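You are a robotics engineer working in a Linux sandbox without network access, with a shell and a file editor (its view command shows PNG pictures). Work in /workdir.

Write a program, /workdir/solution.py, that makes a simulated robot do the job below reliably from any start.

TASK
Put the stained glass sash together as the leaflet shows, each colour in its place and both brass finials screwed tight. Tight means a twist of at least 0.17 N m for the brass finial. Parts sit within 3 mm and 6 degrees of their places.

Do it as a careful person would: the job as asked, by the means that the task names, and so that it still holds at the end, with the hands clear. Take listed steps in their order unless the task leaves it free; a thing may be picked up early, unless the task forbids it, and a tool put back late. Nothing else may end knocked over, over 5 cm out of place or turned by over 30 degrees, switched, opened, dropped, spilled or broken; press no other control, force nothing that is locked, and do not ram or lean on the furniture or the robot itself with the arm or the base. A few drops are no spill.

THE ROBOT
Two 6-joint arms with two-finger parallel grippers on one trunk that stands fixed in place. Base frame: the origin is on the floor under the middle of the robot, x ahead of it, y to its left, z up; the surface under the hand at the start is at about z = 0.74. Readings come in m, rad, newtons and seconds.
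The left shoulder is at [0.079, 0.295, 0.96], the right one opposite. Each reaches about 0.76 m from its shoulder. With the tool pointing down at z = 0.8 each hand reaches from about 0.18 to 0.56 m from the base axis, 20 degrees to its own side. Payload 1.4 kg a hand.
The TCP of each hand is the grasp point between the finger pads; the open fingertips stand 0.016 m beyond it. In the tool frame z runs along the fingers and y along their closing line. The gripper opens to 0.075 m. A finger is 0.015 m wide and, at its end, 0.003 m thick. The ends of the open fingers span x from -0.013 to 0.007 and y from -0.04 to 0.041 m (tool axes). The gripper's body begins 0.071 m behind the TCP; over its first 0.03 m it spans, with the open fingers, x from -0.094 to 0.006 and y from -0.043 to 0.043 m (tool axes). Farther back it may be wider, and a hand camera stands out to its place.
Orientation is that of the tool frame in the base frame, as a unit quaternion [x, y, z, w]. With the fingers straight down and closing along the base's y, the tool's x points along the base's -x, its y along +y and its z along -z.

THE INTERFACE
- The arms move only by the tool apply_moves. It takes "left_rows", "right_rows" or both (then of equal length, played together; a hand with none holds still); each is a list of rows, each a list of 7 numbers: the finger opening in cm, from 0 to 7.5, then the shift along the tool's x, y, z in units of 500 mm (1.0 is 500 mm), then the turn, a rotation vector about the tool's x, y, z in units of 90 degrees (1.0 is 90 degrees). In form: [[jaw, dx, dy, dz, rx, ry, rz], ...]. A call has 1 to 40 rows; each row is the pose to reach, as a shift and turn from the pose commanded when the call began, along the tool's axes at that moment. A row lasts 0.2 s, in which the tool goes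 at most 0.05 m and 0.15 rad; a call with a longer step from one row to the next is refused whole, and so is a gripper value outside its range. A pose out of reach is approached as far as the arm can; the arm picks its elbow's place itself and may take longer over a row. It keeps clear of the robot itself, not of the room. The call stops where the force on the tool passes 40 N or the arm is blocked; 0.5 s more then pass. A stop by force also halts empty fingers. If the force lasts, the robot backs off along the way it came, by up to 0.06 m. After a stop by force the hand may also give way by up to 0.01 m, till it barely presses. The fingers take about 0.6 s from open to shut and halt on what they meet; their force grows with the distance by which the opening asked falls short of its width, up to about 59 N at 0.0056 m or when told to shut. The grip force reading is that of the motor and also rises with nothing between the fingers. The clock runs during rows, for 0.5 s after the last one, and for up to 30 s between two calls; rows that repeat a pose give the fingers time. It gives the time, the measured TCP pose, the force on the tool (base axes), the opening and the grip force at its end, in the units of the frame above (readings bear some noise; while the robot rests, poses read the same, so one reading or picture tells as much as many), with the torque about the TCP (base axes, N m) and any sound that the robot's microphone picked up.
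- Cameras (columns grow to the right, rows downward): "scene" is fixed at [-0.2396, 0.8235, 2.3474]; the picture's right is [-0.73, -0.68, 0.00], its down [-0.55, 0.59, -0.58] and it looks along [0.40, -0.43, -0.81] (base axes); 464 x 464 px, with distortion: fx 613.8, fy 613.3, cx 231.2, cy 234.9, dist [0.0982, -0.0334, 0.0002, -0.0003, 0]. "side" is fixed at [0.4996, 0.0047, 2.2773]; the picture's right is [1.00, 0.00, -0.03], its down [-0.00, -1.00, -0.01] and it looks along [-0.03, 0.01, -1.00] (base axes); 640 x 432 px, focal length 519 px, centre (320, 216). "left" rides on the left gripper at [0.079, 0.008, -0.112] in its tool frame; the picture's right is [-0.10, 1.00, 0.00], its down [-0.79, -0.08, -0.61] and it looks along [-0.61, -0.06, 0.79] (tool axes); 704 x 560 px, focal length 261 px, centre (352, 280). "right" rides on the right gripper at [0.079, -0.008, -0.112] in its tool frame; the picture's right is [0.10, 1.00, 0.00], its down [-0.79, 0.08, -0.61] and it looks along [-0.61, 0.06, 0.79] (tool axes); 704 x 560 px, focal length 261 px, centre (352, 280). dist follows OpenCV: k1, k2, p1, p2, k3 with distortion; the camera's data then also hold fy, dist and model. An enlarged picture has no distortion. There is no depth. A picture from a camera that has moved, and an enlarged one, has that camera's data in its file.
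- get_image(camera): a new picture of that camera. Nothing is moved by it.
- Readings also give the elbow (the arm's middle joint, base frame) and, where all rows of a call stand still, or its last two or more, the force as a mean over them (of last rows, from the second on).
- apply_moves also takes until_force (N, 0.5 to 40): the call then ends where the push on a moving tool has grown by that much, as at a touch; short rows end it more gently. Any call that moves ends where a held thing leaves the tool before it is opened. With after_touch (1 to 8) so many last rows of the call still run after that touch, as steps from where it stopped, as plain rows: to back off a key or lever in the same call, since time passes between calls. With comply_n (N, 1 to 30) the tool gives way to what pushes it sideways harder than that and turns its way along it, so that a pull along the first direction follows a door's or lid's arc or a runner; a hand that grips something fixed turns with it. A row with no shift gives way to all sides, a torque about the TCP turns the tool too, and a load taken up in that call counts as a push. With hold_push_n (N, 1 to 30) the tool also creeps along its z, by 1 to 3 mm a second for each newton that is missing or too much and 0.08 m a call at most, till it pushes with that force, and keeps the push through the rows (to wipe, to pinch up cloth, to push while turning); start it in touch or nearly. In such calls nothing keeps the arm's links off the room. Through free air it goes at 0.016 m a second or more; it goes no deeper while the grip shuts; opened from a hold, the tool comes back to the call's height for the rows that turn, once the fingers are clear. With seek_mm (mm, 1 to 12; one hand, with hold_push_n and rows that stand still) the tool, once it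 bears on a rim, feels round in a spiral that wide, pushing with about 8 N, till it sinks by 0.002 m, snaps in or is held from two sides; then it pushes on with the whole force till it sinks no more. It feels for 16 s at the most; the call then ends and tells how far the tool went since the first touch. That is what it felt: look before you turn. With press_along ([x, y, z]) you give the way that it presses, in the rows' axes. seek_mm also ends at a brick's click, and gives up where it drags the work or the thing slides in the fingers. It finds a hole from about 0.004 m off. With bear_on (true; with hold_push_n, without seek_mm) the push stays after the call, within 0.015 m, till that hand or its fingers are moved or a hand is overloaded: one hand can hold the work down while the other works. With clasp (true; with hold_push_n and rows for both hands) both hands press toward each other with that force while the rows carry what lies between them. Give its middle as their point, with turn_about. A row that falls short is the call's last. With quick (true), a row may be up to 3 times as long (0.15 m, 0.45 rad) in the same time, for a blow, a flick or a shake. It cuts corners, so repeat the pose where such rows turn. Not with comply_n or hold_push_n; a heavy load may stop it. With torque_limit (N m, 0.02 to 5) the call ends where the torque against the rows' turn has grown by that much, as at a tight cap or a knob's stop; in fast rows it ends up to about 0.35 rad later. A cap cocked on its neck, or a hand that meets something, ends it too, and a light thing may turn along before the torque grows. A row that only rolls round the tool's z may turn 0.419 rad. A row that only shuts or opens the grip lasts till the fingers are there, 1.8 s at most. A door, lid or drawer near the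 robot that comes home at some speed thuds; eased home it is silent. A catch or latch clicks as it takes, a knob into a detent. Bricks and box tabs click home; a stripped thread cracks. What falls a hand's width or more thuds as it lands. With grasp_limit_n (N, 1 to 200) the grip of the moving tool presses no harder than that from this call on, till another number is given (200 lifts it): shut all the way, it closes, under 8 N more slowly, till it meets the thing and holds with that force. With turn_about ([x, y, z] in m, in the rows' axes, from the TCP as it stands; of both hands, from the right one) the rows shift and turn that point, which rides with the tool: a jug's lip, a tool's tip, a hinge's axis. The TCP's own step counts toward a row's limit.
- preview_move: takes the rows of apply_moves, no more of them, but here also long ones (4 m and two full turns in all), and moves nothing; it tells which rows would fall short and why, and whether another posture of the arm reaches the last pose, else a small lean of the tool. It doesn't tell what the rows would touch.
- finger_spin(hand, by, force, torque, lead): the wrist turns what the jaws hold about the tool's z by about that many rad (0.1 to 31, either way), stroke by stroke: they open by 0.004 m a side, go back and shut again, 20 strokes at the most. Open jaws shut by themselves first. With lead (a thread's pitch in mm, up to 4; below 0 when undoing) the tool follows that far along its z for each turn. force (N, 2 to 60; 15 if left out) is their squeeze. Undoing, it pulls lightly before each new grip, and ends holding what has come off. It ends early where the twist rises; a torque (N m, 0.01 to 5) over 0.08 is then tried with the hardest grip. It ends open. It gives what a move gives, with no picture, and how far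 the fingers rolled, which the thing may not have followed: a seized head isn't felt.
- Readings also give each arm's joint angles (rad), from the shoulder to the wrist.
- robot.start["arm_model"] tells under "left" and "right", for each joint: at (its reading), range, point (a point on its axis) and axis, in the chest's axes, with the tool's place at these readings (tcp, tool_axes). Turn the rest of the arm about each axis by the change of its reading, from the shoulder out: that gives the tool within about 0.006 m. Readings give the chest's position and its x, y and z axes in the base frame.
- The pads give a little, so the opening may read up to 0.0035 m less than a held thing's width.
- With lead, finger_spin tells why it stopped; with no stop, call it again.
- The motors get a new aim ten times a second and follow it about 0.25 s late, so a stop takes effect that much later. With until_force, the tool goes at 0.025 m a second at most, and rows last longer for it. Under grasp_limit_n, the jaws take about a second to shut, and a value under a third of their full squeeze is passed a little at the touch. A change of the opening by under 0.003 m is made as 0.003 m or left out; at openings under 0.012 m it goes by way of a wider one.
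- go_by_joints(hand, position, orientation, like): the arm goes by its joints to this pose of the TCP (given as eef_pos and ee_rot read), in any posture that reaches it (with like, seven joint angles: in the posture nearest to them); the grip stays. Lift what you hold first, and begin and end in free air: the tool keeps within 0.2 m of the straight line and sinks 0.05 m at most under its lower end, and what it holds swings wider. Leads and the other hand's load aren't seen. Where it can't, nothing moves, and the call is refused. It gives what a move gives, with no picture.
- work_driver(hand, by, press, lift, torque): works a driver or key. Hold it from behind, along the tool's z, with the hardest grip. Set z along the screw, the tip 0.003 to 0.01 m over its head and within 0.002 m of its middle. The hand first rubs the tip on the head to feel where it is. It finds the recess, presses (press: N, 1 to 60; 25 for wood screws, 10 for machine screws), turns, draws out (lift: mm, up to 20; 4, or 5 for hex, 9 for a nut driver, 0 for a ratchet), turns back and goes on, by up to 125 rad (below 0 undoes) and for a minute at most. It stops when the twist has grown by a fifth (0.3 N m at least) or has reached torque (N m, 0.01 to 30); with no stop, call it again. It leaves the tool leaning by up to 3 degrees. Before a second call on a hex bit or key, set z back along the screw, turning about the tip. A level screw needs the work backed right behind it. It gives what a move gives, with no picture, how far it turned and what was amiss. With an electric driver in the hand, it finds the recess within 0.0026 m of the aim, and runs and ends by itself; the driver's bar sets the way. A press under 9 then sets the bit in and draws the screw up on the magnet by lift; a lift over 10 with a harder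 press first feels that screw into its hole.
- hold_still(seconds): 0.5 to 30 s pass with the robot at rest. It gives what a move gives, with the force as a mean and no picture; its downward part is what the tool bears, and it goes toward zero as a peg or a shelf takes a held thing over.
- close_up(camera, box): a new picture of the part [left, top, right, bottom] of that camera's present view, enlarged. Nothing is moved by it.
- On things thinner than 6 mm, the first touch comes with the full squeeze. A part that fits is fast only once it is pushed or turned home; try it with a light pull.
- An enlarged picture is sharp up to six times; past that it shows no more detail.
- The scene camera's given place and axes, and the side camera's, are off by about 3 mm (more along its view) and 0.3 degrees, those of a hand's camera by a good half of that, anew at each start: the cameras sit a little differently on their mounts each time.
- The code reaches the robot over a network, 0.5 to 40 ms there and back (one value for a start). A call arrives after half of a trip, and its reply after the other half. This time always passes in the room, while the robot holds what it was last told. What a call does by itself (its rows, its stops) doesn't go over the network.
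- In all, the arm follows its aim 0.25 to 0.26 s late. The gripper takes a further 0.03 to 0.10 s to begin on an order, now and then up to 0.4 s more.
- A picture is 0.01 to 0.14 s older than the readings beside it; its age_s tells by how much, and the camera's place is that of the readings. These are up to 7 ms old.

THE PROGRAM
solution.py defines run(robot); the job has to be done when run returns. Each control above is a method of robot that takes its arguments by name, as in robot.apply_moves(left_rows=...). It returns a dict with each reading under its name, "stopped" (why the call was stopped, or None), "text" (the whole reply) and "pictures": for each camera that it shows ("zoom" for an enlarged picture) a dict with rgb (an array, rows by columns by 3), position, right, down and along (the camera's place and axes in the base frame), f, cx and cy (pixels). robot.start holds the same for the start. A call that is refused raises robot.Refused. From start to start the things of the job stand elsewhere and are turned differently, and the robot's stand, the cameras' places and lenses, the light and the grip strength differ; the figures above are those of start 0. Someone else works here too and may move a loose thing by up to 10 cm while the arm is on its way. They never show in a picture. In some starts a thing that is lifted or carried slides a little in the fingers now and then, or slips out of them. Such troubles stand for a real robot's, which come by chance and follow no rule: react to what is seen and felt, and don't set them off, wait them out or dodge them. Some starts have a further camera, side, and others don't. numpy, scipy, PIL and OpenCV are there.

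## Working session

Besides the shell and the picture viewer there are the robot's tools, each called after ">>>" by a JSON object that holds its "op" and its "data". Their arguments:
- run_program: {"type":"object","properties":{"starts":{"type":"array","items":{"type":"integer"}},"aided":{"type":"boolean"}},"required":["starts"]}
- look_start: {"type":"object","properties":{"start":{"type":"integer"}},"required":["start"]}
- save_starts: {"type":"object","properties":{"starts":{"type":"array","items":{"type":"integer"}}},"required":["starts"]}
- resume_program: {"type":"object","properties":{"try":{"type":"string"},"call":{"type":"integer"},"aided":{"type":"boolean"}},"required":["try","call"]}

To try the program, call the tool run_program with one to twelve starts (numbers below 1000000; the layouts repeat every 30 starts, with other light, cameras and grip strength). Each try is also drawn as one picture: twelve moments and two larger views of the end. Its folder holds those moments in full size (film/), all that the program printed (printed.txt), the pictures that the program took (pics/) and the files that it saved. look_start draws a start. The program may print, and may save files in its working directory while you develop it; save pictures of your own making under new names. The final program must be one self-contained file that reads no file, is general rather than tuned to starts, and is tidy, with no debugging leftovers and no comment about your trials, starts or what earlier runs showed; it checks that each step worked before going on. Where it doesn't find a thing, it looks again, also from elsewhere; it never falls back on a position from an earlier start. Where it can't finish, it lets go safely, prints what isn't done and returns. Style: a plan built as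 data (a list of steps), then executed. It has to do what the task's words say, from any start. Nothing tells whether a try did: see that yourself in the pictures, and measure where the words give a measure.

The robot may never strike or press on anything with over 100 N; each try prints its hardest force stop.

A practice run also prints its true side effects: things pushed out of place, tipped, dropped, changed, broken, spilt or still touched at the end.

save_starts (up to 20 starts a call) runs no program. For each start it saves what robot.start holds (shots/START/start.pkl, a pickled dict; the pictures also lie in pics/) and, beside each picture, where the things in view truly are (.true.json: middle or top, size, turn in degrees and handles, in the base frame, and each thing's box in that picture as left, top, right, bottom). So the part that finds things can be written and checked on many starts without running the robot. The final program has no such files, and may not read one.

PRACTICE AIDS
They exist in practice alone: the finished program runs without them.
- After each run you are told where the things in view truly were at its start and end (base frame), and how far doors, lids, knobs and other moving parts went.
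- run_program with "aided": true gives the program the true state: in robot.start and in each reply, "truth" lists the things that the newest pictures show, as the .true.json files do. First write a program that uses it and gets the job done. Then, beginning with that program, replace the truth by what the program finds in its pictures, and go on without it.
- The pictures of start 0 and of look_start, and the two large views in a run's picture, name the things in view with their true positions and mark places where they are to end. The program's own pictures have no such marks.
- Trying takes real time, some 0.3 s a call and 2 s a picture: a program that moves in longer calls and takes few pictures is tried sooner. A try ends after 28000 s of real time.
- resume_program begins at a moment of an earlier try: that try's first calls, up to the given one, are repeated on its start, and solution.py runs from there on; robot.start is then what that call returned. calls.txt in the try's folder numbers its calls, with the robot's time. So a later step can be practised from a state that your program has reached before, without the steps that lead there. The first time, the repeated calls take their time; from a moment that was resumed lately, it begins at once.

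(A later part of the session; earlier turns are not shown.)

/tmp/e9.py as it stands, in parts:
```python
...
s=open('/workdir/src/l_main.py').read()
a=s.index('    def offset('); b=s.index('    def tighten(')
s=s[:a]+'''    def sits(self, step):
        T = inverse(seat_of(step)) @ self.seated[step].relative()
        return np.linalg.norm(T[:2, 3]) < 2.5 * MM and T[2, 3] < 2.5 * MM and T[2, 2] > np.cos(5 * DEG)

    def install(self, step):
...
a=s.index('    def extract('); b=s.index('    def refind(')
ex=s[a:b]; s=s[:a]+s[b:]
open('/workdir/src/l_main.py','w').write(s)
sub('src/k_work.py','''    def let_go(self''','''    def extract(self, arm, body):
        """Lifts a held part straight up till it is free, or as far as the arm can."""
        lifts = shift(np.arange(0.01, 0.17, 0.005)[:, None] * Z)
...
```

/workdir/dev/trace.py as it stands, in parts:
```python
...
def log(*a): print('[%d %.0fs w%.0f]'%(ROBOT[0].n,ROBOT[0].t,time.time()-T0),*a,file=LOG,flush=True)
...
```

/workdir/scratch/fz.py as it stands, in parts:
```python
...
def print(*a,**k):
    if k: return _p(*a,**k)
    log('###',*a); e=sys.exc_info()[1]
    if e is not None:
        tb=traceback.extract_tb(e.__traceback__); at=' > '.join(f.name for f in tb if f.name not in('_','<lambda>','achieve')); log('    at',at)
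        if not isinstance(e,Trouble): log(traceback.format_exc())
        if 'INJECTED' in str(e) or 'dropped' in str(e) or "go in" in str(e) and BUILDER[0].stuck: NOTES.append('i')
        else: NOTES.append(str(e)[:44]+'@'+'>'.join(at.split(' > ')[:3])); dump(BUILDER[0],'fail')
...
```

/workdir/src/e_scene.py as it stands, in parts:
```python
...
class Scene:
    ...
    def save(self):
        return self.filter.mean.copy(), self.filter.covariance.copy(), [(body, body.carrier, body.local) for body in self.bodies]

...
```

```bash
cd /workdir; cat src/h_hands.py src/j_survey.py; cat scratch/pv.py
```

```text
# ---------------------------------------------------------------------------------------------------------------------
# Looking and moving about.

REST = np.array([-0.6, -0.1, 1.3, 1.45, np.pi / 2, 0])
TRAVEL_PACE = 0.042


class Lost(Trouble):
    def __init__(self, body):
        super().__init__(f"the {body} isn't where it was")
        self.body = body


def corners(*bodies):
    return np.vstack([apply(body.pose(), body.shape.box) for body in bodies])


def in_sight(scene, view, points):
    """Whether most of these points lie in a view, with nothing known before them."""
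    rays = points - view.camera.pose()[:3, 3]
    return np.mean(view.shows(*view.project(points)) & (scene.cast(view.camera, rays)[0] > 0.9)) > 0.75


def share_in_sight(eye, points, balls, standing):
    """The share of the points that neither the balls nor, from some way off, the standing bodies hide from the eye."""
    rays = points - eye - 0.05 * unit(points - eye)
    hits = [body.shape.rough.hits(apply(inverse(T), [eye])[0], rays @ T[:3, :3]) for body, T in standing.items()]
    return np.mean(np.min([ball_hits(eye, points - eye, balls), *hits], axis=0) > 1)


def unsettle(body, mm):
    """Allows that a body has shifted by about so many mm: between the fingers, with its holder, or on the table."""
    if isinstance(body.carrier, Arm):
        body.loosen(doubt([mm, 0.1 * mm, mm], [0.2 * mm, 1.2 * mm, 0.2 * mm]), inverse(body.relative()))
    elif body.carrier:
        body.loosen(doubt([0.3, 0.2, 0.1], 0.2) * max(1, mm))
        unsettle(body.carrier, mm)
    else:
        body.jog(mm, min(mm * 0.05 / body.shape.radius, 30))


def other_poses(body):
    """How else a body may be where it was, each way with its doubt: slid down in the fingers, stuck higher up in its holder,
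    leaning on something that lies under it (the frame), or resting another way (a lying finial)."""
    local, radius, centre = body.relative(), body.shape.radius, shift(body.shape.centre)
    if isinstance(body.carrier, Arm):
        down = unit(body.carrier.pose()[2, :3] * [-1, 0, -1])
        return [(shift(slip * down) @ local, doubt(0.3, 0.3)) for slip in np.arange(6 * MM, min(0.045, 0.6 * radius), 6 * MM)]
    if body.carrier:
        slants = centre @ turn(Y, np.array([0, -20, 20][:3 if body.kind == "cross bar" else 1]) * DEG) @ inverse(centre)
        return [(shift(rise * Z) @ local @ slant, doubt([0.7, 0.3, 4], [0.7, 0.3 / radius, 0.5]))
                for rise in np.arange(8, 41, 8) * MM for slant in slants]
    if body.kind == "frame":
        level, corner = at_rest("frame", local), body.shape.box.max(axis=0)
        return [(level @ shift(-side * corner * edge) @ turn(np.cross(edge, Z), side * angle * DEG) @ shift(side * corner * edge), doubt(2, [3, 1, 0]))
                for edge, angles in ((Y, (7, 15, 23)), (X, (3, 5))) for angle in angles for side in (-1, 1)]
    if body.kind == "finial" and local[2, 2] < 0.5:
        flat = local @ inverse(rest_of("finial", local))
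        return [(T, doubt(0, 0)) for rest in RESTS["finial"][:2] for T in flat @ turn(Z, [0, np.pi]) @ rest if not np.allclose(T, local, atol=0.05)]
    return []


def bore_evidence(scene, view, finial):
    """End on, a finial's outline is the same either way round. Where its base should show: from -1 to 1, whether the bore does."""
    T, eye = finial.pose(), view.camera.pose()[:3, 3]
    rings = apply(T, lathe([(r, 0) for r in (2.5, 3.5, 5, 7)], sides=24) * MM)
    if unit(T[:3, 3] - eye) @ T[:3, 2] < 0.5 or not in_sight(scene, view, rings):
        return 0.0
    bore, chamfer, base, beyond = np.log(at_points(view, view.rgb[..., 0], rings, 0) + 15.0).reshape(4, -1)
    step = np.median(np.maximum(np.abs(bore - base), np.abs(chamfer - base)))
    return np.clip(step / (np.median(np.abs(beyond - base)) + 0.03) / 2 - 2, -1, 1)


class Hands:
    def __init__(self, robot):
        self.robot, self.scene = robot, Scene(robot)
        self.arms = self.scene.arms

    def picture(self, camera, points=None, border=0.02):
        """A view from a camera, enlarged to the points and a border round them."""
        whole = camera.whole
        corner, size = np.zeros(2), whole.size
        if points is not None:
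            pixels, depths = whole.project(points)
            reach = border * whole.f / max(depths.min(), 0.05)
            low, high = np.clip([pixels.min(axis=0) - reach, pixels.max(axis=0) + reach], 0, whole.size)
            size = whole.size * np.clip(np.max((high - low) / whole.size), 1 / 6, 1)
            corner = np.clip((low + high - size) / 2, 0, whole.size - size)
        if size[0] > 0.8 * whole.size[0]:
            reply, name = self.robot.get_image(camera=camera.kind), camera.kind
        else:
            reply, name = self.robot.close_up(camera=camera.kind, box=np.r_[corner, corner + size].astype(int).tolist()), "zoom"
        return View(reply["pictures"][name], camera)

    def locate(self, bodies, arms, spots=None, leeway=0.7, needed=1.0, hidden=False):
        """Looks at bodies, or at spots of them, and corrects the model. They are expected to have shifted by a leeway (mm);
        failing that, farther, or the cameras aren't quite where they seem, or the first body has taken another pose.
        That one has to be seen, unless it may be hidden; the others may always lie out of sight."""
        scene, first = self.scene, bodies[0]
        views = [self.picture(arm.camera, spot) for arm in arms for spot in spots or [corners(*bodies)]]
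        before, tried, ambiguous = scene.save(), [], first.kind == "finial" and not first.carrier
        for mm, astray, other in [(leeway, [], ()), (4, [], ()), (leeway, arms, ()), (11, [], ()), *[(4, [], way) for way in other_poses(first)]]:
            if other:
                first.put(first.carrier, *other)
            for body in bodies:
                unsettle(body, mm)
            for arm in astray:
                arm.mistrust()
            supports = fit(scene, views, scene.bodies)
            shares = [certainty(supports, body) if body in supports or body is first and (tried or not hidden) else 2.1 for body in bodies]
            merit = np.mean(shares) + 2 * np.mean(list(supports.values()) or [0]) - 0.1 * min(len(tried), 3) - 0.2 * bool(astray)
            if ambiguous:
                evidence = sum(bore_evidence(scene, view, first) for view in views)
                merit, shares[0] = merit + 1.5 * evidence, shares[0] * (evidence > -0.7)
            tried.append((merit - 9 * (min(shares) < needed), shares, scene.save()))
            scene.restore(before)
            if min(shares) > 2 and np.median(list(supports.values()) or [1]) > SEEN_WELL and not ambiguous:
                break
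        _, shares, after = max(tried, key=lambda result: result[0])
        if min(shares) < needed:
            raise Lost(bodies[np.argmin(shares)])
        scene.restore(after)

    def travel(self, arm, goal, alone=False):
        """Goes to a posture through free air; the other arm makes way if it has to."""
        other = arm.other
        if np.isnan(goal).any():
            raise Trouble(f"the {arm} can't reach that far")
        if np.abs(goal - arm.q).max() < 0.02:
            return
        if arm.astray or np.abs(arm.lags.mean(axis=0)).max() > 0.004 and not self.scene.held(arm):
            arm.resume()
        way = np.linspace(arm.q, goal, 8)[1:]
        if not alone and arm_gaps(arm, way, other.balls()).min() < ARMS_APART + 0.045 and not self.scene.held(other):
            try:
                self.travel(other, REST, alone=True)
            except NoWay:
                self.travel(arm, REST, alone=True)
                self.travel(other, REST, alone=True)
        arm.follow(find_path(self.scene, arm, goal), TRAVEL_PACE)

    def withdraw(self, arm, way):
        """Backs an open hand off in a straight line till nothing is between its fingers."""
        tools = shift(np.arange(0.02, 0.15, 0.01)[:, None] * way) @ arm.pose()
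        q = arm.solve(tools, margin=0.4)
        reached = ~np.isnan(q).any(axis=1)
        if reached.any():
            clear = hand_gaps(arm, q[reached], 0, self.scene.poses()) > 0.015
            arm.glide(tools[reached][clear.argmax() if clear.any() else -1])

    def watch(self, arm, points, busy=(), along=None, farthest=0.42):
        """Brings a hand's camera to where it sees the points, best along a line, clear of the other arm's busy postures."""
        scene, other, target = self.scene, arm.other, points.mean(axis=0)
        heading, dip, distance, roll, aside = grid(np.arange(0, 360, 15) * DEG, np.array([15, 30, 45, 60, 80]) * DEG,
                                                   (0.25, 0.3, 0.35, farthest), (-0.9, -0.45, 0, 0.45, 0.9), (0, 15 * DEG)).T
        eyes = shift(target) @ turn(Z, heading) @ turn(Y, np.pi / 2 + dip) @ shift(-distance[:, None] * Z)
        q = arm.solve(eyes @ turn(Z, roll) @ turn(Y, aside) @ shift(-arm.camera.local[:3, 3]), margin=1.5)
        q = np.vstack([q[~np.isnan(q).any(axis=1)], arm.q])
        cameras = arm.links(q)[:, 6] @ arm.camera.local
        sights = apply(inverse(cameras), [target])[:, 0]
        costs = 3 * np.linalg.norm(sights, axis=1) + 0.15 * np.linalg.norm(q - arm.q, axis=1) + 0.2 * np.any(q != arm.q, axis=1)
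        costs[(unit(sights) @ unit(np.array([0, -0.45, 1])) < 0.93) | (sights[:, 2] < 0.17)] = np.inf
        if along is not None:
            costs += 2 * (1 - (unit(target - cameras[:, :3, 3]) @ along) ** 2)
        hiding, standing, barred = other.balls(), scene.poses(), 0
        balls = np.vstack([hiding, *[other.balls(posture) for posture in busy if not np.isnan(posture).any()]])
        screens = {body: T for body, T in standing.items() if np.linalg.norm(body.centre() - target) > body.shape.radius}
        for k in np.argsort(costs)[:np.isfinite(costs).sum()]:
            if (arm_gaps(arm, q[k][None], balls)[0] > ARMS_APART + 0.005 and share_in_sight(cameras[k, :3, 3], points, hiding, screens) > 0.7
                    and hand_gaps(arm, q[k][None], arm.width, standing)[0] > 0.02):
                with contextlib.suppress(NoWay):
                    self.travel(arm, q[k], alone=True)
                    return [arm]
                barred += 1
                if barred > 2:
                    break
        return []

    def watch_any(self, body):
        """Brings the cameras of the free hands to where they see a body."""
        return [eye for arm in self.arms if not self.scene.held(arm) for eye in self.watch(arm, corners(body), farthest=0.5)]


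# ---------------------------------------------------------------------------------------------------------------------
# Finding the things on the table.

THINGS = ["frame", "rack", "rack", "block", "head rail"] + 3 * ["cross bar"] + 2 * ["finial"]
LOOKOUTS = np.array([[0.1, -0.3, 1.7, 1.5, np.pi / 2, 0], [0.6, 0, 1.45, 1.5, np.pi / 2, 0], [-0.1, 0.45, 1, 1.5, np.pi / 2, -0.5],
                     [-0.75, 0.3, 1.1, 1.5, np.pi / 2, -0.9], [0.9, 0.4, 1.05, 1.5, np.pi / 2, -0.5],
                     [-0.3, 0.5, 0.95, 1.5, np.pi / 2, 0.6], [0.3, 0.5, 0.95, 1.5, np.pi / 2, 0.4],
                     [-0.35, 0.05, 1.35, 1.5, np.pi / 2, -0.2]])
LIKELY, PROVEN = 0.35, 0.38
BOXES = set(RESTS) - {"finial"}


class Surveyor(Hands):
    def __init__(self, robot):
        super().__init__(robot)
        self.groups, self.missing, self.marks, self.random = [], [], [], np.random.default_rng(0)
        for kind in THINGS:
            base = Body(self.scene.filter, kind, None, np.eye(4), doubt(0, 0))
            self.groups.append([base] + [Body(self.scene.filter, name, base, local, doubt([1, 0.4, 0.2], [1.2, 0.4, 1]))
                                         for name, local in CONTENTS.get(kind, [])])
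        self.blank, self.lookouts = self.scene.save(), LOOKOUTS

    def lose(self, body):
        """Takes a body out of the scene, with all that it carries, to be searched for."""
        group = [body] + [other for other in self.scene.bodies if other.carrier is body]
        self.scene.bodies = [other for other in self.scene.bodies if other not in group]
        self.missing.append(group)

    def overview(self, arm):
        """A whole view from a hand's camera, fitted to the known bodies, and the materials of its pixels; None if it doesn't fit."""
        view, before = self.picture(arm.camera), self.scene.save()
        if arm.camera.table_colour is None:
            arm.camera.table_colour = table_colour(view)
        supports = fit(self.scene, [view], self.scene.bodies)
        if supports and np.median(list(supports.values())) < PROVEN:
            self.scene.restore(before)
            return view, None
        labels = materials_in(view)
        self.marks.append(at_points(view, labels, SPOTS, UNKNOWN))
        trusted = np.array(self.marks[min(2, len(self.marks) // 3):])
        self.scene.table = ConvexHull(largest_patch((trusted == TABLE).any(axis=0))[:, :2]).equations
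        return view, labels

    def adopt(self, group, views, guesses, needed):
        """Adds a group to the scene if, from one of the guesses (a pose and its doubt), enough of its edges are found."""
        scene, base, before, results = self.scene, group[0], self.scene.save(), []
        for guess in guesses:
            base.put(None, *guess)
            base.jog(60, 12)
            for pane in group[1:] if base.kind == "rack" else []:
                pane.kind = glass_of(views[-1], materials_in(views[-1]), pane.pose())
            scene.bodies += group
            supports = fit(scene, views, group, within=min(0.012, base.shape.radius / 12))
            results.append((min(supports.get(base, 0), np.mean([supports.get(body, 0) for body in group])), scene.save()))
            scene.restore(before)
        share, after = max(results, key=lambda result: result[0])
        if share > needed:
            scene.restore(after)
            self.missing.remove(group)
        return share > needed

    def prove(self, template, view, T, fallen):
        """Looks closely whether a group rests at a likely pose. A fallen part has to fit better, as it may lean a little instead."""
        scene, group, kind = self.scene, template.group, template.group[0].kind
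        inner, may_lean = apply(T, np.vstack([points for _, points in template.inner])), fallen and kind in BOXES
        if not in_sight(scene, view, inner) or may_lean and gaps(inner[None], 0, scene.poses())[0] < -1 * MM:
            return False
        close = self.picture(view.camera, apply(T, template.corners))
        if template.radius < 0.05:
            labels, rests = materials_in(close), RESTS[kind] if fallen else [template.rest]
            guesses = [Template(group, rest).refined(scene, close, labels, T) @ rest for rest in rests]
        else:
            guesses = T @ turn(Z, [0, np.pi][:1 + (kind == "upright")]) @ template.rest
        guesses = [(at_rest(kind, guess), doubt(0, 0)) for guess in guesses]
        proven = self.adopt(group, [view, close], guesses, PROVEN + 0.12 * may_lean)
        if proven and kind == "finial":
            with contextlib.suppress(Lost):
                self.locate(group, [view.camera.carrier])
        return proven

    def hunt(self, group, view, labels):
        """For a part that may stand or lean anyhow: where a stray patch could be it, both cameras look there. Tells whether they did."""
        scene, (part,), patch = self.scene, group, stray_patch(self.scene, view, labels, group[0].shape.material)
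        if len(patch) < 100:
            return False
        sightings = [sighting(scene, view, labels, part.shape.material, patch)]
        T, score = covering_pose(scene, sightings, part.shape, self.random)
        if score < LIKELY:
            return False
        part.put(None, T)
        scene.bodies.append(part)
        try:
            eyes = self.watch_any(part)
        finally:
            scene.bodies.remove(part)
        overviews = [(view, labels) for view, labels in map(self.overview, eyes) if labels is not None]
        sightings += [sighting(scene, view, labels, part.shape.material, view.project(corners(part))[0]) for view, labels in overviews]
        T, score = covering_pose(scene, sightings, part.shape, self.random)
        if overviews and score > LIKELY:
            views = [self.picture(view.camera, apply(T, part.shape.box)) for view, _ in overviews]
            self.adopt(group, views, [(guess, doubt(4, 5)) for guess in look_alikes(part.kind, T)], PROVEN)
        return True

    def look_for_missing(self, arm, fallen):
        """Searches a hand's view for what is missing; what has fallen may lie in any way."""
        view, labels = self.overview(arm)
        if labels is None:
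            return
        absent = set()
        for group in list(self.missing):
            kind = group[0].kind
            for rest in RESTS.get(kind, [np.eye(4)])[:None if fallen else 1] if kind not in absent else []:
                template = Template(group, rest)
                found = template.search(self.scene, view, labels) if template.radius > 0.05 or self.scene.bodies else []
                if any(score > LIKELY and self.prove(template, view, T, fallen) for score, T in found):
                    break
            else:
                absent.add(kind)
        for group in self.missing if fallen else []:
            if group[0].kind in BOXES and self.hunt(group, view, labels):
                break

    def look_round(self, least, fallen):
        """Looks from one place after another till nothing is missing."""
        for number, (posture, arm) in enumerate(itertools.product(self.lookouts, self.arms)):
            if number >= least and not self.missing:
                return
            self.travel(arm, posture)
            self.look_for_missing(arm, fallen)
        if self.missing:
            self.lookouts = LOOKOUTS + self.random.uniform(-1, 1, LOOKOUTS.shape) * [0.2, 0.05, 0.1, 0, 0.15, 0.5]
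            raise Trouble("not found: " + ", ".join(group[0].kind for group in self.missing))

    def survey(self):
        """Finds the table, the things on it and the leaflet's stand, which hides a patch of the table."""
        self.scene.restore(self.blank)
        self.missing, self.marks, self.scene.table = list(self.groups), [], None
        self.look_round(8, False)
        marks = np.array(self.marks[2:])
        patch = largest_patch((marks == PAPER).any(axis=0) & (marks != TABLE).all(axis=0) & (self.scene.inside_table(SPOTS) > 0))
        if len(patch) > 50:
            hull = ConvexHull(patch[:, :2])
            front = np.argmin(np.ptp(patch[hull.simplices, 1], axis=1) * hull.equations[:, 0])
            yaw = np.arctan2(hull.equations[front, 0], -hull.equations[front, 1])
            T = shift(patch[hull.simplices[front, 0]]) @ turn(Z, yaw)
            x, y, _ = apply(inverse(T), patch).T
            self.scene.add("leaflet", None, T @ shift((x[y < 0.04].min() + x[y < 0.04].max()) / 2 * X), doubt(0, 0))
exec(open('/workdir/scratch/lib3.py').read())
plan_view([(f,load('/workdir/'+('scratch/' if f[:3]=='st/' else 'runs/')+f).scene.poses()) for f in sys.argv[1:]],'/workdir/scratch/a.png')
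```

```bash
cd /workdir; python - <<'E'
from PIL import Image
import glob
d='runs/045_start522/'
fs=[d+'pics/%d_zoom.png'%n for n in (577,578,589,590)]+[d+'o0598_0.jpg',d+'o0598_1.jpg']
im=Image.new('RGB',(1500,800))
for k,f in enumerate(fs): im.paste(Image.open(f).convert('RGB').resize((500,400)),(500*(k%3),400*(k//3)))
im.save('scratch/a.png')
E
sed -n 573,600p runs/045_start522/calls.txt | cut -c1-170; grep -n -A12 '"cross bar"' src/b_shapes.py | head -50
```

```text
573 1004.4 s apply_moves
574 1005.4 s apply_moves
575 1005.4 s close_up
576 1005.4 s close_up
577 1013.4 s apply_moves
578 1014.5 s apply_moves
579 1014.5 s close_up
580 1014.6 s close_up
581 1023.4 s apply_moves
582 1024.1 s apply_moves
583 1025.0 s apply_moves
584 1027.0 s apply_moves
585 1029.2 s apply_moves
586 1029.2 s close_up
587 1029.3 s close_up
588 1045.5 s apply_moves
589 1045.6 s close_up
590 1045.6 s close_up
591 1072.0 s apply_moves
592 1073.6 s apply_moves
593 1073.7 s close_up
594 1086.1 s apply_moves
595 1087.7 s apply_moves
596 1091.9 s apply_moves
597 1091.9 s close_up
598 1092.0 s close_up
599 1114.1 s go_by_joints
600 1115.7 s apply_moves
128:    return {"frame": Shape(WOOD, frame, studs, mortises), "upright": Shape(WOOD, upright), "cross bar": Shape(WOOD, cross_bar),
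129-            "head rail": Shape(WOOD, [grid(span(306), span(30), (0, 20))], holes=bores),
130-            "finial": Shape(BRASS, finial, holes=[lathe([(4.2, 0)])[::-1]], doubt=0.2), "rack": Shape(WOOD, rack, spacing=3),
131-            "block": Shape(WOOD, [slab(60, 130, 6, 2.9), grid(span(60), span(130), (6, 22.7))], holes=sockets, doubt=0.2, spacing=3),
132-            "leaflet": Shape(PAPER, leaflet, spacing=20),
133-            **{name + " pane": Shape(glass, [grid(span(76), span(4), (0, 64))]) for name, glass in GLASS.items()}}
134-
135-
136-SHAPES = make_shapes()
137-
138-# The robot as balls (x, y, z, radius). A finger is a wedge: straight on the camera's side, slanted on the other.
139-FINGER_Z = [-58, -51, -46, -37, -21, 0, 16]
140-FINGER_BACK, FINGER_THICKNESS, FINGER_FRONT = [-97, -97, -80, -60, -40, -19, -5], [38, 36, 32, 26, 18, 10, 3], 8
```

View /workdir/scratch/a.png

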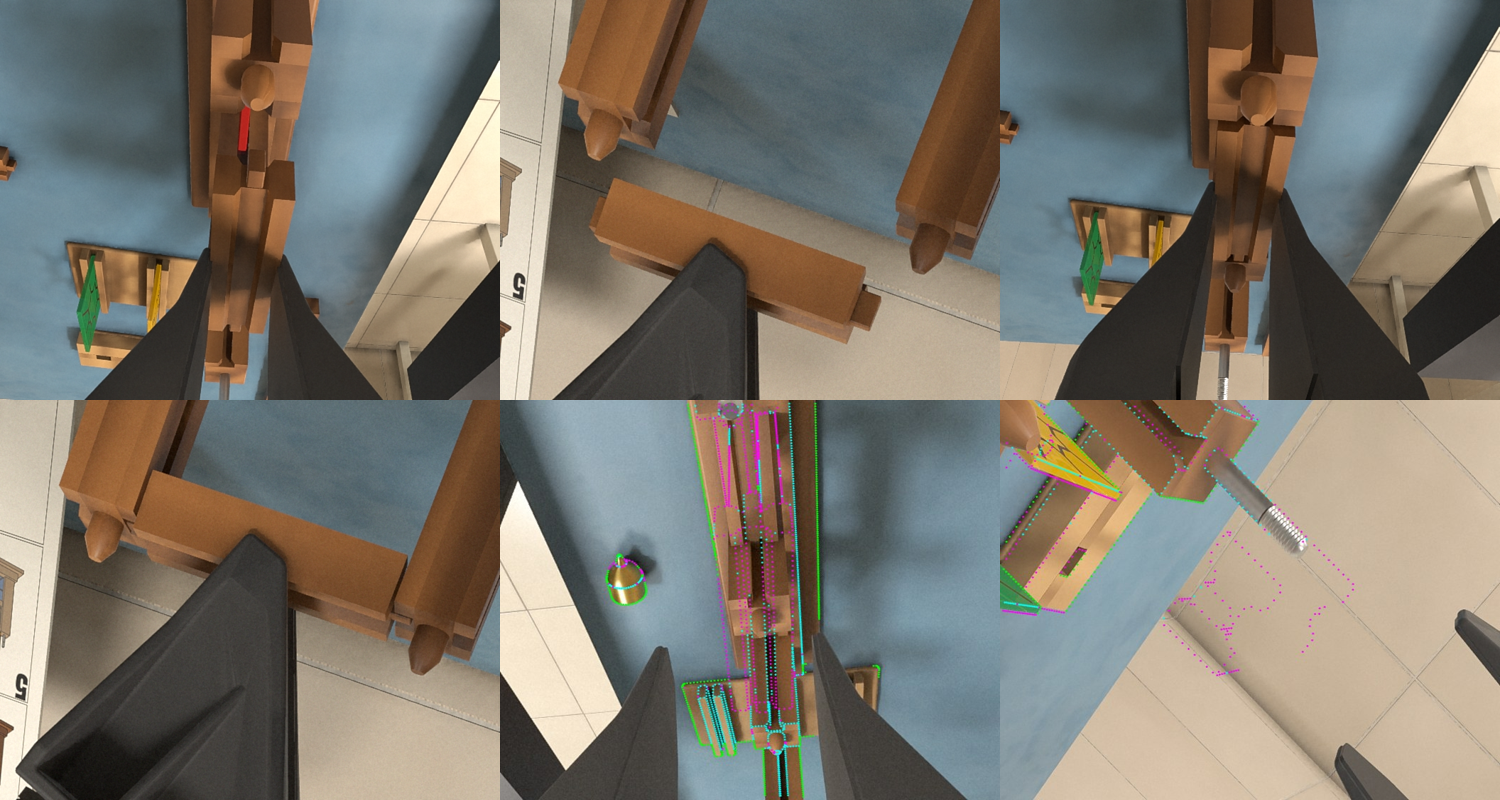

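```bash
cd /workdir; python - <<'E'
import re,glob
for run in ('038','039','040','041','042','043','045'):
    for f in sorted(glob.glob('runs/%s_start*/log.txt'%run)):
        task=''
        for l in open(f):
            if 'TASK' in l: task=l.split('TASK')[1].strip()[:38]
            if ' enter ' in l and 'P(' in l:
                st=re.findall(r'(P?)\(([-\d.]+) ([-\d.]+) ([-\d.]+)\)',l); k=[i for i,s in enumerate(st) if s[0]][0]
                print(f[5:17],task[3:].replace('set in the ','').replace(' mm','')[:22].ljust(22),l.split('enter')[1].split()[0][0],' '.join('%s(%s %s %s)'%s for s in st[k-1:k+5]))
E
grep -n -A22 'def press' src/d_arm.py
```

```text
040_start411 et in the cross bar at T (-0.4 -0.5 72.0) P(-0.3 -0.3 72.9) P(-2.4 -0.1 67.0)
040_start411 yellow pane at -87.4   F (1.9 -1.2 64.8) P(0.9 -0.9 65.3) P(1.2 -0.5 64.8)
040_start417 et in the cross bar at F (-0.4 0.2 72.7) P(-0.4 0.1 73.3) P(-2.1 -0.5 72.3) P(-0.5 0.3 72.6) P(-2.5 -0.7 72.3)
040_start417 et in the cross bar at F (3.6 -2.4 75.3) P(4.3 -1.3 75.9) P(4.4 -0.9 75.3)
040_start418 et in the cross bar at T (0.5 0.2 73.1) P(1.8 -0.9 70.4) (0.2 0.1 66.0)
040_start418 head rail at 0         T (0.8 0.7 17.1) P(1.7 0.9 17.4) P(-0.3 2.0 15.0) P(1.8 1.4 9.2) (0.2 -0.2 3.2)
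040_start423 et in the cross bar at T (-3.0 -1.5 71.5) P(-2.7 -1.0 72.6) P(-4.8 4.8 63.4)
040_start424 et in the cross bar at T (-2.4 -2.4 72.5) P(-2.0 -2.0 72.7) P(-5.6 -0.7 72.5) P(-3.3 -2.1 72.3) P(-6.0 3.7 66.0)
040_start426 et in the cross bar at T (0.1 -0.4 72.3) P(1.3 1.4 70.9) P(-2.8 0.6 62.1)
041_start404 et in the cross bar at T (0.2 0.6 72.2) P(2.2 0.4 67.5)
041_start406 et in the cross bar at T (-0.2 -0.2 73.3) P(1.6 0.7 73.1) P(-0.9 0.1 72.1) P(5.8 6.0 64.0)
041_start406 head rail at 0         T (-0.7 -0.5 9.4) P(1.2 -1.8 10.0) P(0.5 -1.3 9.9) P(2.3 -2.2 6.1) (0.1 0.4 4.4) (0.1 0.5 5.0)
041_start409 et in the cross bar at F (0.2 0.2 71.8) P(1.4 0.0 72.4) P(-0.1 0.6 72.1) P(1.7 0.6 71.5) P(-2.7 1.5 69.4)
041_start409 et in the cross bar at T (-2.6 -1.5 71.7) P(-1.1 -1.3 72.1) P(-4.0 1.2 66.8)
041_start410 et in the cross bar at T (-0.1 -0.0 72.5) P(0.8 1.1 70.3) P(-2.8 0.4 64.2)
041_start410 et in the cross bar at F (2.3 -1.3 75.9) P(2.4 -0.9 75.4) P(2.3 -0.9 74.6)
041_start410 et in the cross bar at F (0.6 0.1 76.0) P(1.4 1.4 75.8) P(1.5 1.4 75.0)
041_start410 et in the cross bar at F (1.2 0.1 75.5) P(1.9 0.0 76.2) P(1.8 0.3 75.2)
041_start430 et in the cross bar at T (0.0 0.2 72.6) P(1.4 2.3 72.6) P(-2.5 0.8 64.6)
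041_start443 et in the cross bar at F (-0.0 -0.1 73.1) P(2.2 -1.1 72.7) P(0.4 -0.1 72.4) P(2.6 -1.2 71.9) P(0.3 0.0 72.1)
041_start443 put on the finial at 1 T (0.7 -1.1 3.8) P(0.6 1.1 4.3) P(-1.1 2.2 -0.9)
041_start445 et in the cross bar at F (3.3 0.1 75.8) P(4.2 0.7 75.6) P(4.5 1.2 75.3)
041_start445 et in the cross bar at T (-0.2 -0.1 72.9) P(0.8 1.1 72.8) P(-4.7 -0.6 71.7) P(-0.0 1.0 72.2) P(-5.6 -0.3 60.9)
041_start445 et in the cross bar at F (0.2 0.4 72.3) P(1.8 -0.3 72.7) P(0.5 0.5 72.3) P(2.3 -0.8 71.4) P(0.2 0.6 71.9)
043_start510 et in the red pane at  F (4.1 -3.3 136.2) P(4.2 -3.0 135.7) P(4.5 -2.7 135.2)
043_start510 head rail at 0         F (0.1 -1.3 27.8) P(0.6 -0.4 27.8) P(-2.5 -1.2 25.6) P(-0.1 0.6 25.5) P(-2.2 -0.7 25.5)
043_start510 head rail at 0         F (0.1 0.9 18.8) P(1.1 0.9 19.5) P(-0.5 -0.1 18.9) P(1.4 1.2 19.3) P(-0.8 -0.1 19.1)
043_start511 et in the cross bar at T (-0.8 -0.1 72.5) P(2.1 1.4 70.9) P(-2.5 0.7 62.9)
043_start511 et in the cross bar at T (-1.3 -2.7 72.5) P(0.2 -2.7 72.7) P(-4.5 -1.0 72.2) P(-2.7 -2.2 71.8) P(-6.0 1.3 64.7)
043_start514 et in the cross bar at F (1.4 -0.7 76.3) P(0.2 0.7 74.6) P(0.6 0.8 73.9) P(5.5 1.6 74.2) P(0.5 0.3 73.2)
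043_start514 et in the cross bar at T (0.8 -0.9 73.6) P(1.1 1.7 69.4) (1.0 0.9 67.8)
043_start514 yellow pane at -87.4   F (0.7 -1.5 63.1) P(3.1 0.3 65.0)
043_start514 yellow pane at -87.4   F (1.9 -0.9 65.4) P(0.8 0.3 63.7) P(0.3 0.3 62.9) P(5.0 2.0 63.5) P(2.4 1.7 62.6)
043_start515 et in the cross bar at T (3.8 -1.6 71.9) P(5.0 -0.2 71.9) P(2.4 -1.1 70.5) P(4.7 5.0 64.0)
043_start517 et in the cross bar at F (-0.9 -0.2 73.3) P(-0.1 0.0 71.9) P(-0.7 0.6 71.5) P(-0.4 0.3 71.2) P(-1.0 0.6 71.7)
043_start519 et in the cross bar at T (2.1 -2.3 72.1) P(5.3 -0.8 72.5) P(3.1 -1.9 71.9) P(7.0 5.0 64.1)
043_start519 yellow pane at 87.4    F (1.1 0.4 65.4) P(1.9 -0.1 65.6) P(2.2 -0.3 65.6)
043_start519 yellow pane at 87.4    F (-5.0 -0.2 64.8) P(-5.8 0.6 65.1) P(-5.5 0.7 65.1)
043_start519 yellow pane at 87.4    F (0.5 0.4 65.5) P(1.8 -0.7 65.9) P(2.2 -0.9 65.8)
043_start519 yellow pane at 87.4    F (-1.0 -1.6 64.6) P(-0.5 -2.1 64.8) P(-0.5 -2.0 64.7)
043_start519 yellow pane at 87.4    F (2.0 -1.3 65.5) P(1.3 -0.5 65.9) P(1.6 -0.6 65.8)
043_start519 yellow pane at 87.4    F (-5.2 -1.0 64.6) P(-6.0 -0.7 65.0) P(-5.9 -0.5 64.8)
043_start520 et in the cross bar at F (2.7 -1.2 75.1) P(2.1 -1.0 76.1) P(2.0 -0.9 75.6)
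043_start520 et in the cross bar at T (-1.0 -1.8 72.5) P(0.4 1.7 73.4) P(-4.6 0.7 72.2) P(2.1 2.6 72.6) P(-5.5 2.0 63.3)
043_start520 head rail at 0         F (-0.7 0.1 18.7) P(-1.2 0.9 19.0) P(-2.3 1.9 18.9) P(-0.6 0.2 18.5) P(-2.4 2.2 18.9)
043_start520 head rail at 0         F (-0.7 0.2 9.6) P(-0.4 0.2 10.3) P(-1.1 1.2 10.5) P(0.7 -0.4 9.9) P(-1.2 1.7 10.3)
043_start520 head rail at 0         F (0.0 0.5 18.8) P(0.3 0.2 19.4) P(-0.5 1.3 19.7) P(1.1 -0.5 18.8) P(-0.7 1.5 19.4)
043_start520 head rail at 0         F (-0.3 0.6 19.4) P(0.4 0.5 19.4) P(-0.1 1.5 19.1) P(1.4 0.2 18.6) P(-0.2 2.1 19.3)
043_start520 head rail at 0         F (-0.2 1.4 20.3) P(1.1 -0.6 19.7) P(-0.1 1.3 18.6) P(1.3 -0.5 18.1) P(-0.5 1.2 18.9)
043_start520 head rail at 0         F (-0.2 0.7 19.0) P(0.4 0.6 19.2) P(-0.3 1.5 19.5) P(1.3 0.2 18.6) P(-0.4 1.8 19.4)
043_start520 head rail at 0         F (0.3 0.4 19.0) P(0.2 0.9 19.2) P(-0.4 1.9 19.3) P(0.8 0.3 18.8) P(-0.4 2.0 19.1)
043_start520 head rail at 0         F (-0.8 0.4 21.1) P(0.5 0.8 17.3) (-2.7 1.7 17.1) (-2.4 1.0 16.0) (-3.0 2.1 15.5) (-3.1 2.0 15.5)
043_start520 head rail at 0         F (-1.3 -0.5 16.5) P(-1.0 -0.4 16.8) P(-1.6 0.4 16.8) P(0.3 -1.0 13.0) (-0.6 -0.1 13.8) (-0.6 -0.1 13.7)
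043_start520 head rail at 0         F (0.3 0.5 18.9) P(0.3 -0.3 19.4) P(-0.4 0.8 19.2) P(1.1 -0.7 18.9) P(-0.6 1.0 19.3)
043_start520 head rail at 0         F (0.4 0.7 19.5) P(0.7 0.4 19.2) P(-0.7 1.6 19.1) P(0.7 0.3 18.6) P(-0.9 1.9 19.2)
043_start520 head rail at 0         F (-1.2 0.8 19.3) P(-0.9 0.9 19.5) P(-2.1 2.2 19.8) P(-0.3 0.8 18.7) P(-1.7 2.5 19.3)
043_start520 head rail at 0         F (-1.8 1.7 16.6) P(-1.7 1.1 16.9) P(-2.9 2.4 16.6) P(-0.8 0.8 12.4) (-1.7 1.4 12.8) (-1.8 1.6 12.4)
043_start520 head rail at 0         F (-0.5 1.4 19.0) P(-0.2 1.5 20.0) P(-1.4 2.7 19.9) P(0.0 1.8 19.2) P(-1.2 3.3 19.8)
043_start520 head rail at 0         F (-0.4 1.3 20.1) P(0.2 1.5 19.8) P(-0.9 2.5 19.6) P(0.4 1.4 19.2) P(-0.8 3.6 19.3)
043_start520 head rail at 0         F (-0.4 1.7 19.5) P(0.2 0.5 19.2) P(-1.1 2.7 19.1) P(-0.0 1.1 18.9) P(-1.6 2.9 19.4)
043_start521 put on the finial at - T (-0.9 -0.0 3.9) P(0.8 0.0 -0.6)
045_start522 et in the blue pane at F (1.1 -0.2 136.6) P(1.5 -0.0 137.0) P(1.6 0.3 136.3)
045_start522 et in the blue pane at F (-2.6 -2.2 135.9) P(-2.5 -0.9 136.2) P(-2.7 -0.5 136.0)
045_start522 et in the cross bar at T (5.2 -1.3 72.2) P(5.7 0.9 72.3) P(-1.7 -4.0 71.3) P(7.6 8.4 62.5)
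045_start522 et in the cross bar at T (0.2 -0.7 71.0) P(0.7 -0.5 71.6) P(-6.8 6.6 64.7)
045_start524 et in the cross bar at T (-2.3 -2.5 72.1) P(0.2 -0.6 71.8) P(-4.7 1.7 64.6)
045_start524 head rail at 0         T (-0.5 -0.5 18.6) P(2.1 0.9 13.5) (0.9 -0.9 10.7) (-0.9 -0.5 8.5) (-0.5 -0.2 6.0) (-0.6 -0.4 4.2)
045_start525 et in the cross bar at T (-0.2 -0.9 72.5) P(4.1 7.5 66.1)
045_start527 et in the cross bar at F (4.0 -2.1 75.0) P(3.9 -2.4 75.7) P(3.8 -2.1 75.0)
045_start527 et in the cross bar at T (1.3 -2.4 72.3) P(-0.1 0.7 73.1) P(-5.2 -4.2 72.1) P(4.4 6.3 73.0) P(-6.4 -5.3 62.3)
045_start529 et in the cross bar at T (0.1 -0.8 72.5) P(2.0 1.7 73.7) P(-13.2 -5.0 62.0)
045_start529 head rail at 0         T (-0.0 -0.3 8.9) P(0.4 -0.3 10.8) P(-1.5 1.2 9.3) P(3.6 -0.9 5.8) (0.7 -0.6 4.8) (0.9 -0.7 5.1)
045_start530 et in the cross bar at T (1.3 -1.3 76.4) P(1.3 0.5 74.2) P(-5.5 -1.3 73.3) P(5.2 7.1 72.9) P(-5.6 -3.3 62.3)
045_start530 yellow pane at 87.4    F (-0.9 -2.1 64.8) P(-1.1 -1.6 64.6) P(-0.9 -1.1 64.2)
045_start531 put on the finial at 1 T (1.4 -0.1 3.2) P(1.0 0.3 4.0) P(-2.5 -1.3 -1.8)
045_start532 yellow pane at -87.4   F (1.7 -0.4 65.2) P(1.6 -0.5 65.0) P(1.3 0.1 64.7)
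045_start532 yellow pane at -87.4   F (-1.5 -0.3 65.5) P(-1.3 0.2 66.0) P(-1.3 0.3 65.8)
045_start532 yellow pane at -87.4   F (-1.1 0.8 65.6) P(-0.9 1.4 65.7) P(-0.8 1.7 65.6)
045_start532 yellow pane at -87.4   F (2.2 -1.0 64.7) P(2.0 -1.0 65.2) P(2.1 -0.5 64.9)
045_start532 yellow pane at -87.4   F (2.7 0.4 65.1) P(2.3 0.8 65.4) P(2.2 1.1 65.3)
045_start532 yellow pane at -87.4   F (-1.5 1.1 66.1) P(-0.9 1.5 65.9) P(-1.1 1.6 65.4)
045_start532 yellow pane at -87.4   F (0.1 -0.9 13.8) P(0.5 0.8 14.8)
045_start532 head rail at 0         F (-1.9 -0.3 18.0) P(-0.2 -0.9 18.9) P(-1.7 0.1 18.8) P(0.9 -1.3 18.2) P(-2.6 0.7 18.8)
045_start533 green pane at 0        F (-0.4 -2.4 65.7) P(-1.0 -2.3 63.6) P(-5.4 0.7 63.3) P(0.1 -11.2 62.6) P(-11.0 -3.1 62.9)
045_start533 green pane at 0        F (-3.8 -2.3 65.6) P(-2.8 -1.4 63.5) P(-4.5 1.4 63.1) P(6.0 -9.7 63.4) P(-5.0 3.4 62.9)
210:    def press(self, force, point):
211-        """Pushes with a force at a point of the tool, for a moment, and lets the tool go where it is pushed."""
212-        at = apply(self.pose(), [point])[0]
213-        torques = (adjoint(shift(-at)) @ joint_twists(self.hand, self.present()))[:3].T @ force
214-        rest = self.q - gravity_load(self.hand, self.present(), self.burden) / STIFFNESS + self.lags.mean(axis=0)
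215-        self.send(rest + np.outer([0.5, 1, 1], torques / STIFFNESS))
216-
217-    def miss(self, T, point=(0, 0, 0)):
218-        """The way that a point of the tool still has to go."""
219-        return apply(T, [point])[0] - apply(self.pose(), [point])[0]
220-
221-    def grip(self, opening, force=200):
222-        self.jaw = min(opening, OPEN)
223-        self.send(self.aim[None], grasp_limit_n=force)
```

```bash
cd /workdir; ls runs/045_start522/pics | grep png | awk -F_ '$1>=570 && $1<=640' | tr '\n' ' '; sed -n 100,127p src/b_shapes.py; cat scratch/r1.py | head -30; grep -n -B2 -A14 "wrap(Hands,'locate')" dev/trace.py
```

```text
571_right.png 572_zoom.png 577_zoom.png 578_zoom.png 589_zoom.png 590_zoom.png 596_zoom.png 597_zoom.png 600_zoom.png 602_zoom.png 608_zoom.png 609_zoom.png 611_zoom.png 612_zoom.png 619_zoom.png 620_zoom.png 628_zoom.png 629_zoom.png 632_zoom.png 633_zoom.png 639_zoom.png 640_zoom.png     """A board with rounded edges."""
    ball = lathe([(radius * np.cos(a), radius * np.sin(a)) for a in np.arange(-90, 91, 30) * DEG], sides=8)
    return np.vstack([ball + c for c in grid(span(length - 2 * radius), span(width - 2 * radius), (radius, height - radius))])


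def cheeks(xs, foot, top):
    """The two walls of a groove for the glass, with its wider mouth at the top."""
    return [prism(xs, [(s * 2.5, foot), (s * 12, foot), (s * 12, top), (s * 4.5, top), (s * 2.5, top - 3.3)]) for s in (-1, 1)]


def make_shapes():
    frame = [slab(326, 70, 8, 3.5), grid(span(306), span(40), (8, RAIL_TOP))]
    upright = [grid(span(10), span(16), (0, 17)), grid(span(10), span(24), (17, 154)),
               lathe([(4.3, 154), (4.3, 159), (1.6, 164)])]
    cross_bar = [grid(span(65.7), span(6.7), (3.3, 10.7)), grid(span(76), span(4), span(7.2, 7))]
    rack = [slab(90, 170, 6, 2.9)]
    for s in (-1, 1):
        frame += [grid((s * 126.1, s * 148), span(24), (RAIL_TOP, STILE_TOP)), *cheeks((s * 121.1, s * 126.1), RAIL_TOP, STILE_TOP)]
        upright += cheeks((s * 5, s * 10), 17, 154)
        cross_bar.append(prism(span(65.7), [(s * y, z) for y, z in ((10, 0), (10, 14), (4.7, 14), (3.35, 10.7), (3.35, 3.3), (4.7, 0))]))
        rack += [grid(span(89.6), span(7.1, k * RACK_PITCH + s * 6.35), (6, 19.5)) for k in (-1, 0, 1)]
    studs = [lathe([(3, STILE_TOP), (3, STUD_TOP - 1), (2, STUD_TOP)], s * STUD_X, 12) for s in (-1, 1)]
    mortises = [grid(span(10.4, s * MORTISE_X), span(16.5), [RAIL_TOP])[[0, 2, 3, 1]] for s in (-1, 1)]
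    sockets = [grid(span(11), span(17, s * 35), [22.7])[[0, 2, 3, 1]] for s in (-1, 1)]
    bores = [lathe([(r, 20)], s * x) for s in (-1, 1) for r, x in ((3.5, STUD_X), (4.5, MORTISE_X))]
    finial = [lathe([(12.5, 0), (12.5, 14.4)], sides=24), lathe([(12.4, 14.4), (9.7, 20.8), (3.75, 25.6)], sides=24),
              lathe([(3.75, 25.6), (1, 32)], sides=12)]
    leaflet = [prism(span(420), [(0, 0), (3, 0), (148, 274), (151, 274)]), grid(span(420), (0, 200), (0, 2))]
# r1.py run/state_pkl [ntasks] : replay in the mock from a logged state
exec(open('/workdir/scratch/lib2.py').read()); os.makedirs('/tmp/mock',exist_ok=True); os.chdir('/tmp/mock')
for f in ['/workdir/dev/mock.py','/workdir/dev/trace.py','/workdir/dev/full.py']: exec(compile(open(f).read(),f,'exec'))
def dump(*a): pass
STIFFNESS=STIFFNESS*1e3
@wrap(Worker,'take')
def _(old,s,way): m.width_of=lambda h: float(way.grasp.widths); old(s,way)
@wrap(Worker,'screw')
def _(old,s,step,f): f.local=seat_of(step,-THREAD*MM); old(s,step,f)
@wrap(Worker,'twist')
def _(old,s,arm,*a): m.width_of=lambda h:.024; old(s,arm,*a); return True
NOABORT=len(sys.argv)>3
if NOABORT: print=lambda *a,**k: _print(*a,**k) if k else log("###",*a)
def resume(name):
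    global m
    m=Mock(int(name.split('start')[1].split('/')[0])%30); ROBOT[0]=Counted(m); W=BUILDER[0]=load('/workdir/runs/'+name); NOTES.clear()
    for a in W.arms: m.q[a.hand]=a.q; m.w[a.hand]=a.width; a.aim=a.q; a.lags*=1e-3
    return W
if __name__=='__main__' and len(sys.argv)>1 and sys.argv[1].endswith('pkl'):
    W=resume(sys.argv[1])
    for k in range(int(sys.argv[2]) if len(sys.argv)>2 else 1):
        if W.done<len(PLAN): log('TASK',W.done,PLAN[W.done].words); W.achieve(PLAN[W.done]); W.done+=1
38-    r=_fit(scene,views,bodies,**k); FITS.append((views,r)); return r
39-def in_seat(fitting): return tw(inverse(fitting.seat())@fitting.part.pose()@inverse(fitting.twist))
40:@wrap(Hands,'locate')
41-def _(old,s,bodies,arms,*a,**k):
42-    FITS.clear(); before=[b.pose() for b in bodies]; rel=[b.relative() for b in bodies]; ok=False
43-    saved=s.scene.save()
44-    try: r=old(s,bodies,arms,*a,**k); ok=True; return r
45-    finally:
46-        log('  look' if ok else '  LOST',''.join(a.hand[0] for a in arms),'; '.join('%s %s d%s'%(b,'/'.join('%.2f'%r.get(b,-1) for _,r in FITS),tw(inverse(T)@b.relative()).round(1)) for b,T in zip(bodies,rel)))
47-        if FITS and (SAVE_OVERLAYS or not ok):
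48-            for i,v in enumerate(FITS[0][0]): overlay(s.scene,v,'o%04d_%d.jpg'%(ROBOT[0].n,i))
49-        if FITS and (SAVE_OVERLAYS or not ok): dump((s.scene,saved,bodies,FITS[0][0]),'loc_%04d.pkl'%ROBOT[0].n)
50-@wrap(Worker,'take')
51-def _(old,s,way):
52-    log('take',way.body,way.arm,'grasp',tw(way.grasp.poses).round(0),'rough' if way.grasp.rough else '','at',way.body.centre().round(3)*100); old(s,way); log('  width %.1f force %.0f'%(way.arm.width*1000,way.arm.reply[way.arm.hand+'_gripper_force']))
53-@wrap(Worker,'settle')
54-def _(old,s,arm,target,point=FINGERTIP,*a,**k):
```

```bash
cd /workdir; python - <<'E'
from PIL import Image, ImageDraw
d='runs/045_start522/pics/'
fs=[596,597,600,602,608,609,611,612,619,620,628,629]
im=Image.new('RGB',(1760,1050))
for k,f in enumerate(fs):
    p=Image.open(d+'%d_zoom.png'%f).convert('RGB').resize((440,350)); ImageDraw.Draw(p).text((4,4),str(f),fill='yellow'); im.paste(p,(440*(k%4),350*(k//4)))
im.save('scratch/a.png')
E
grep -n 'close_up' runs/045_start522/calls.txt | awk '$1+0>555 && $1+0<612' | tr '\n' ';'; ls runs/045_start522/pics | grep -c png; grep -c 'close_up\|get_image' runs/045_start522/calls.txt; cat runs/045_start522/pics/611_zoom.json | head -c 500
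```

```text
556:556 977.3 s close_up;557:557 977.4 s close_up;559:559 979.9 s close_up;560:560 980.0 s close_up;566:566 992.5 s close_up;567:567 992.6 s close_up;575:575 1005.4 s close_up;576:576 1005.4 s close_up;579:579 1014.5 s close_up;580:580 1014.6 s close_up;586:586 1029.2 s close_up;587:587 1029.3 s close_up;589:589 1045.6 s close_up;590:590 1045.6 s close_up;593:593 1073.7 s close_up;597:597 1091.9 s close_up;598:598 1092.0 s close_up;601:601 1115.7 s close_up;604:604 1118.5 s close_up;605:605 1118.5 s close_up;609:609 1147.5 s close_up;610:610 1148.2 s close_up;611:611 1148.9 s close_up;334
330
{"position": [0.3701, 0.3015, 1.02], "right": [0.9928, -0.1038, 0.0604], "down": [-0.1055, -0.5122, 0.8524], "along": [-0.0574, -0.8526, -0.5195], "f": 684.6, "cx": 380.9, "cy": 446.8, "age_s": 0.035}
```

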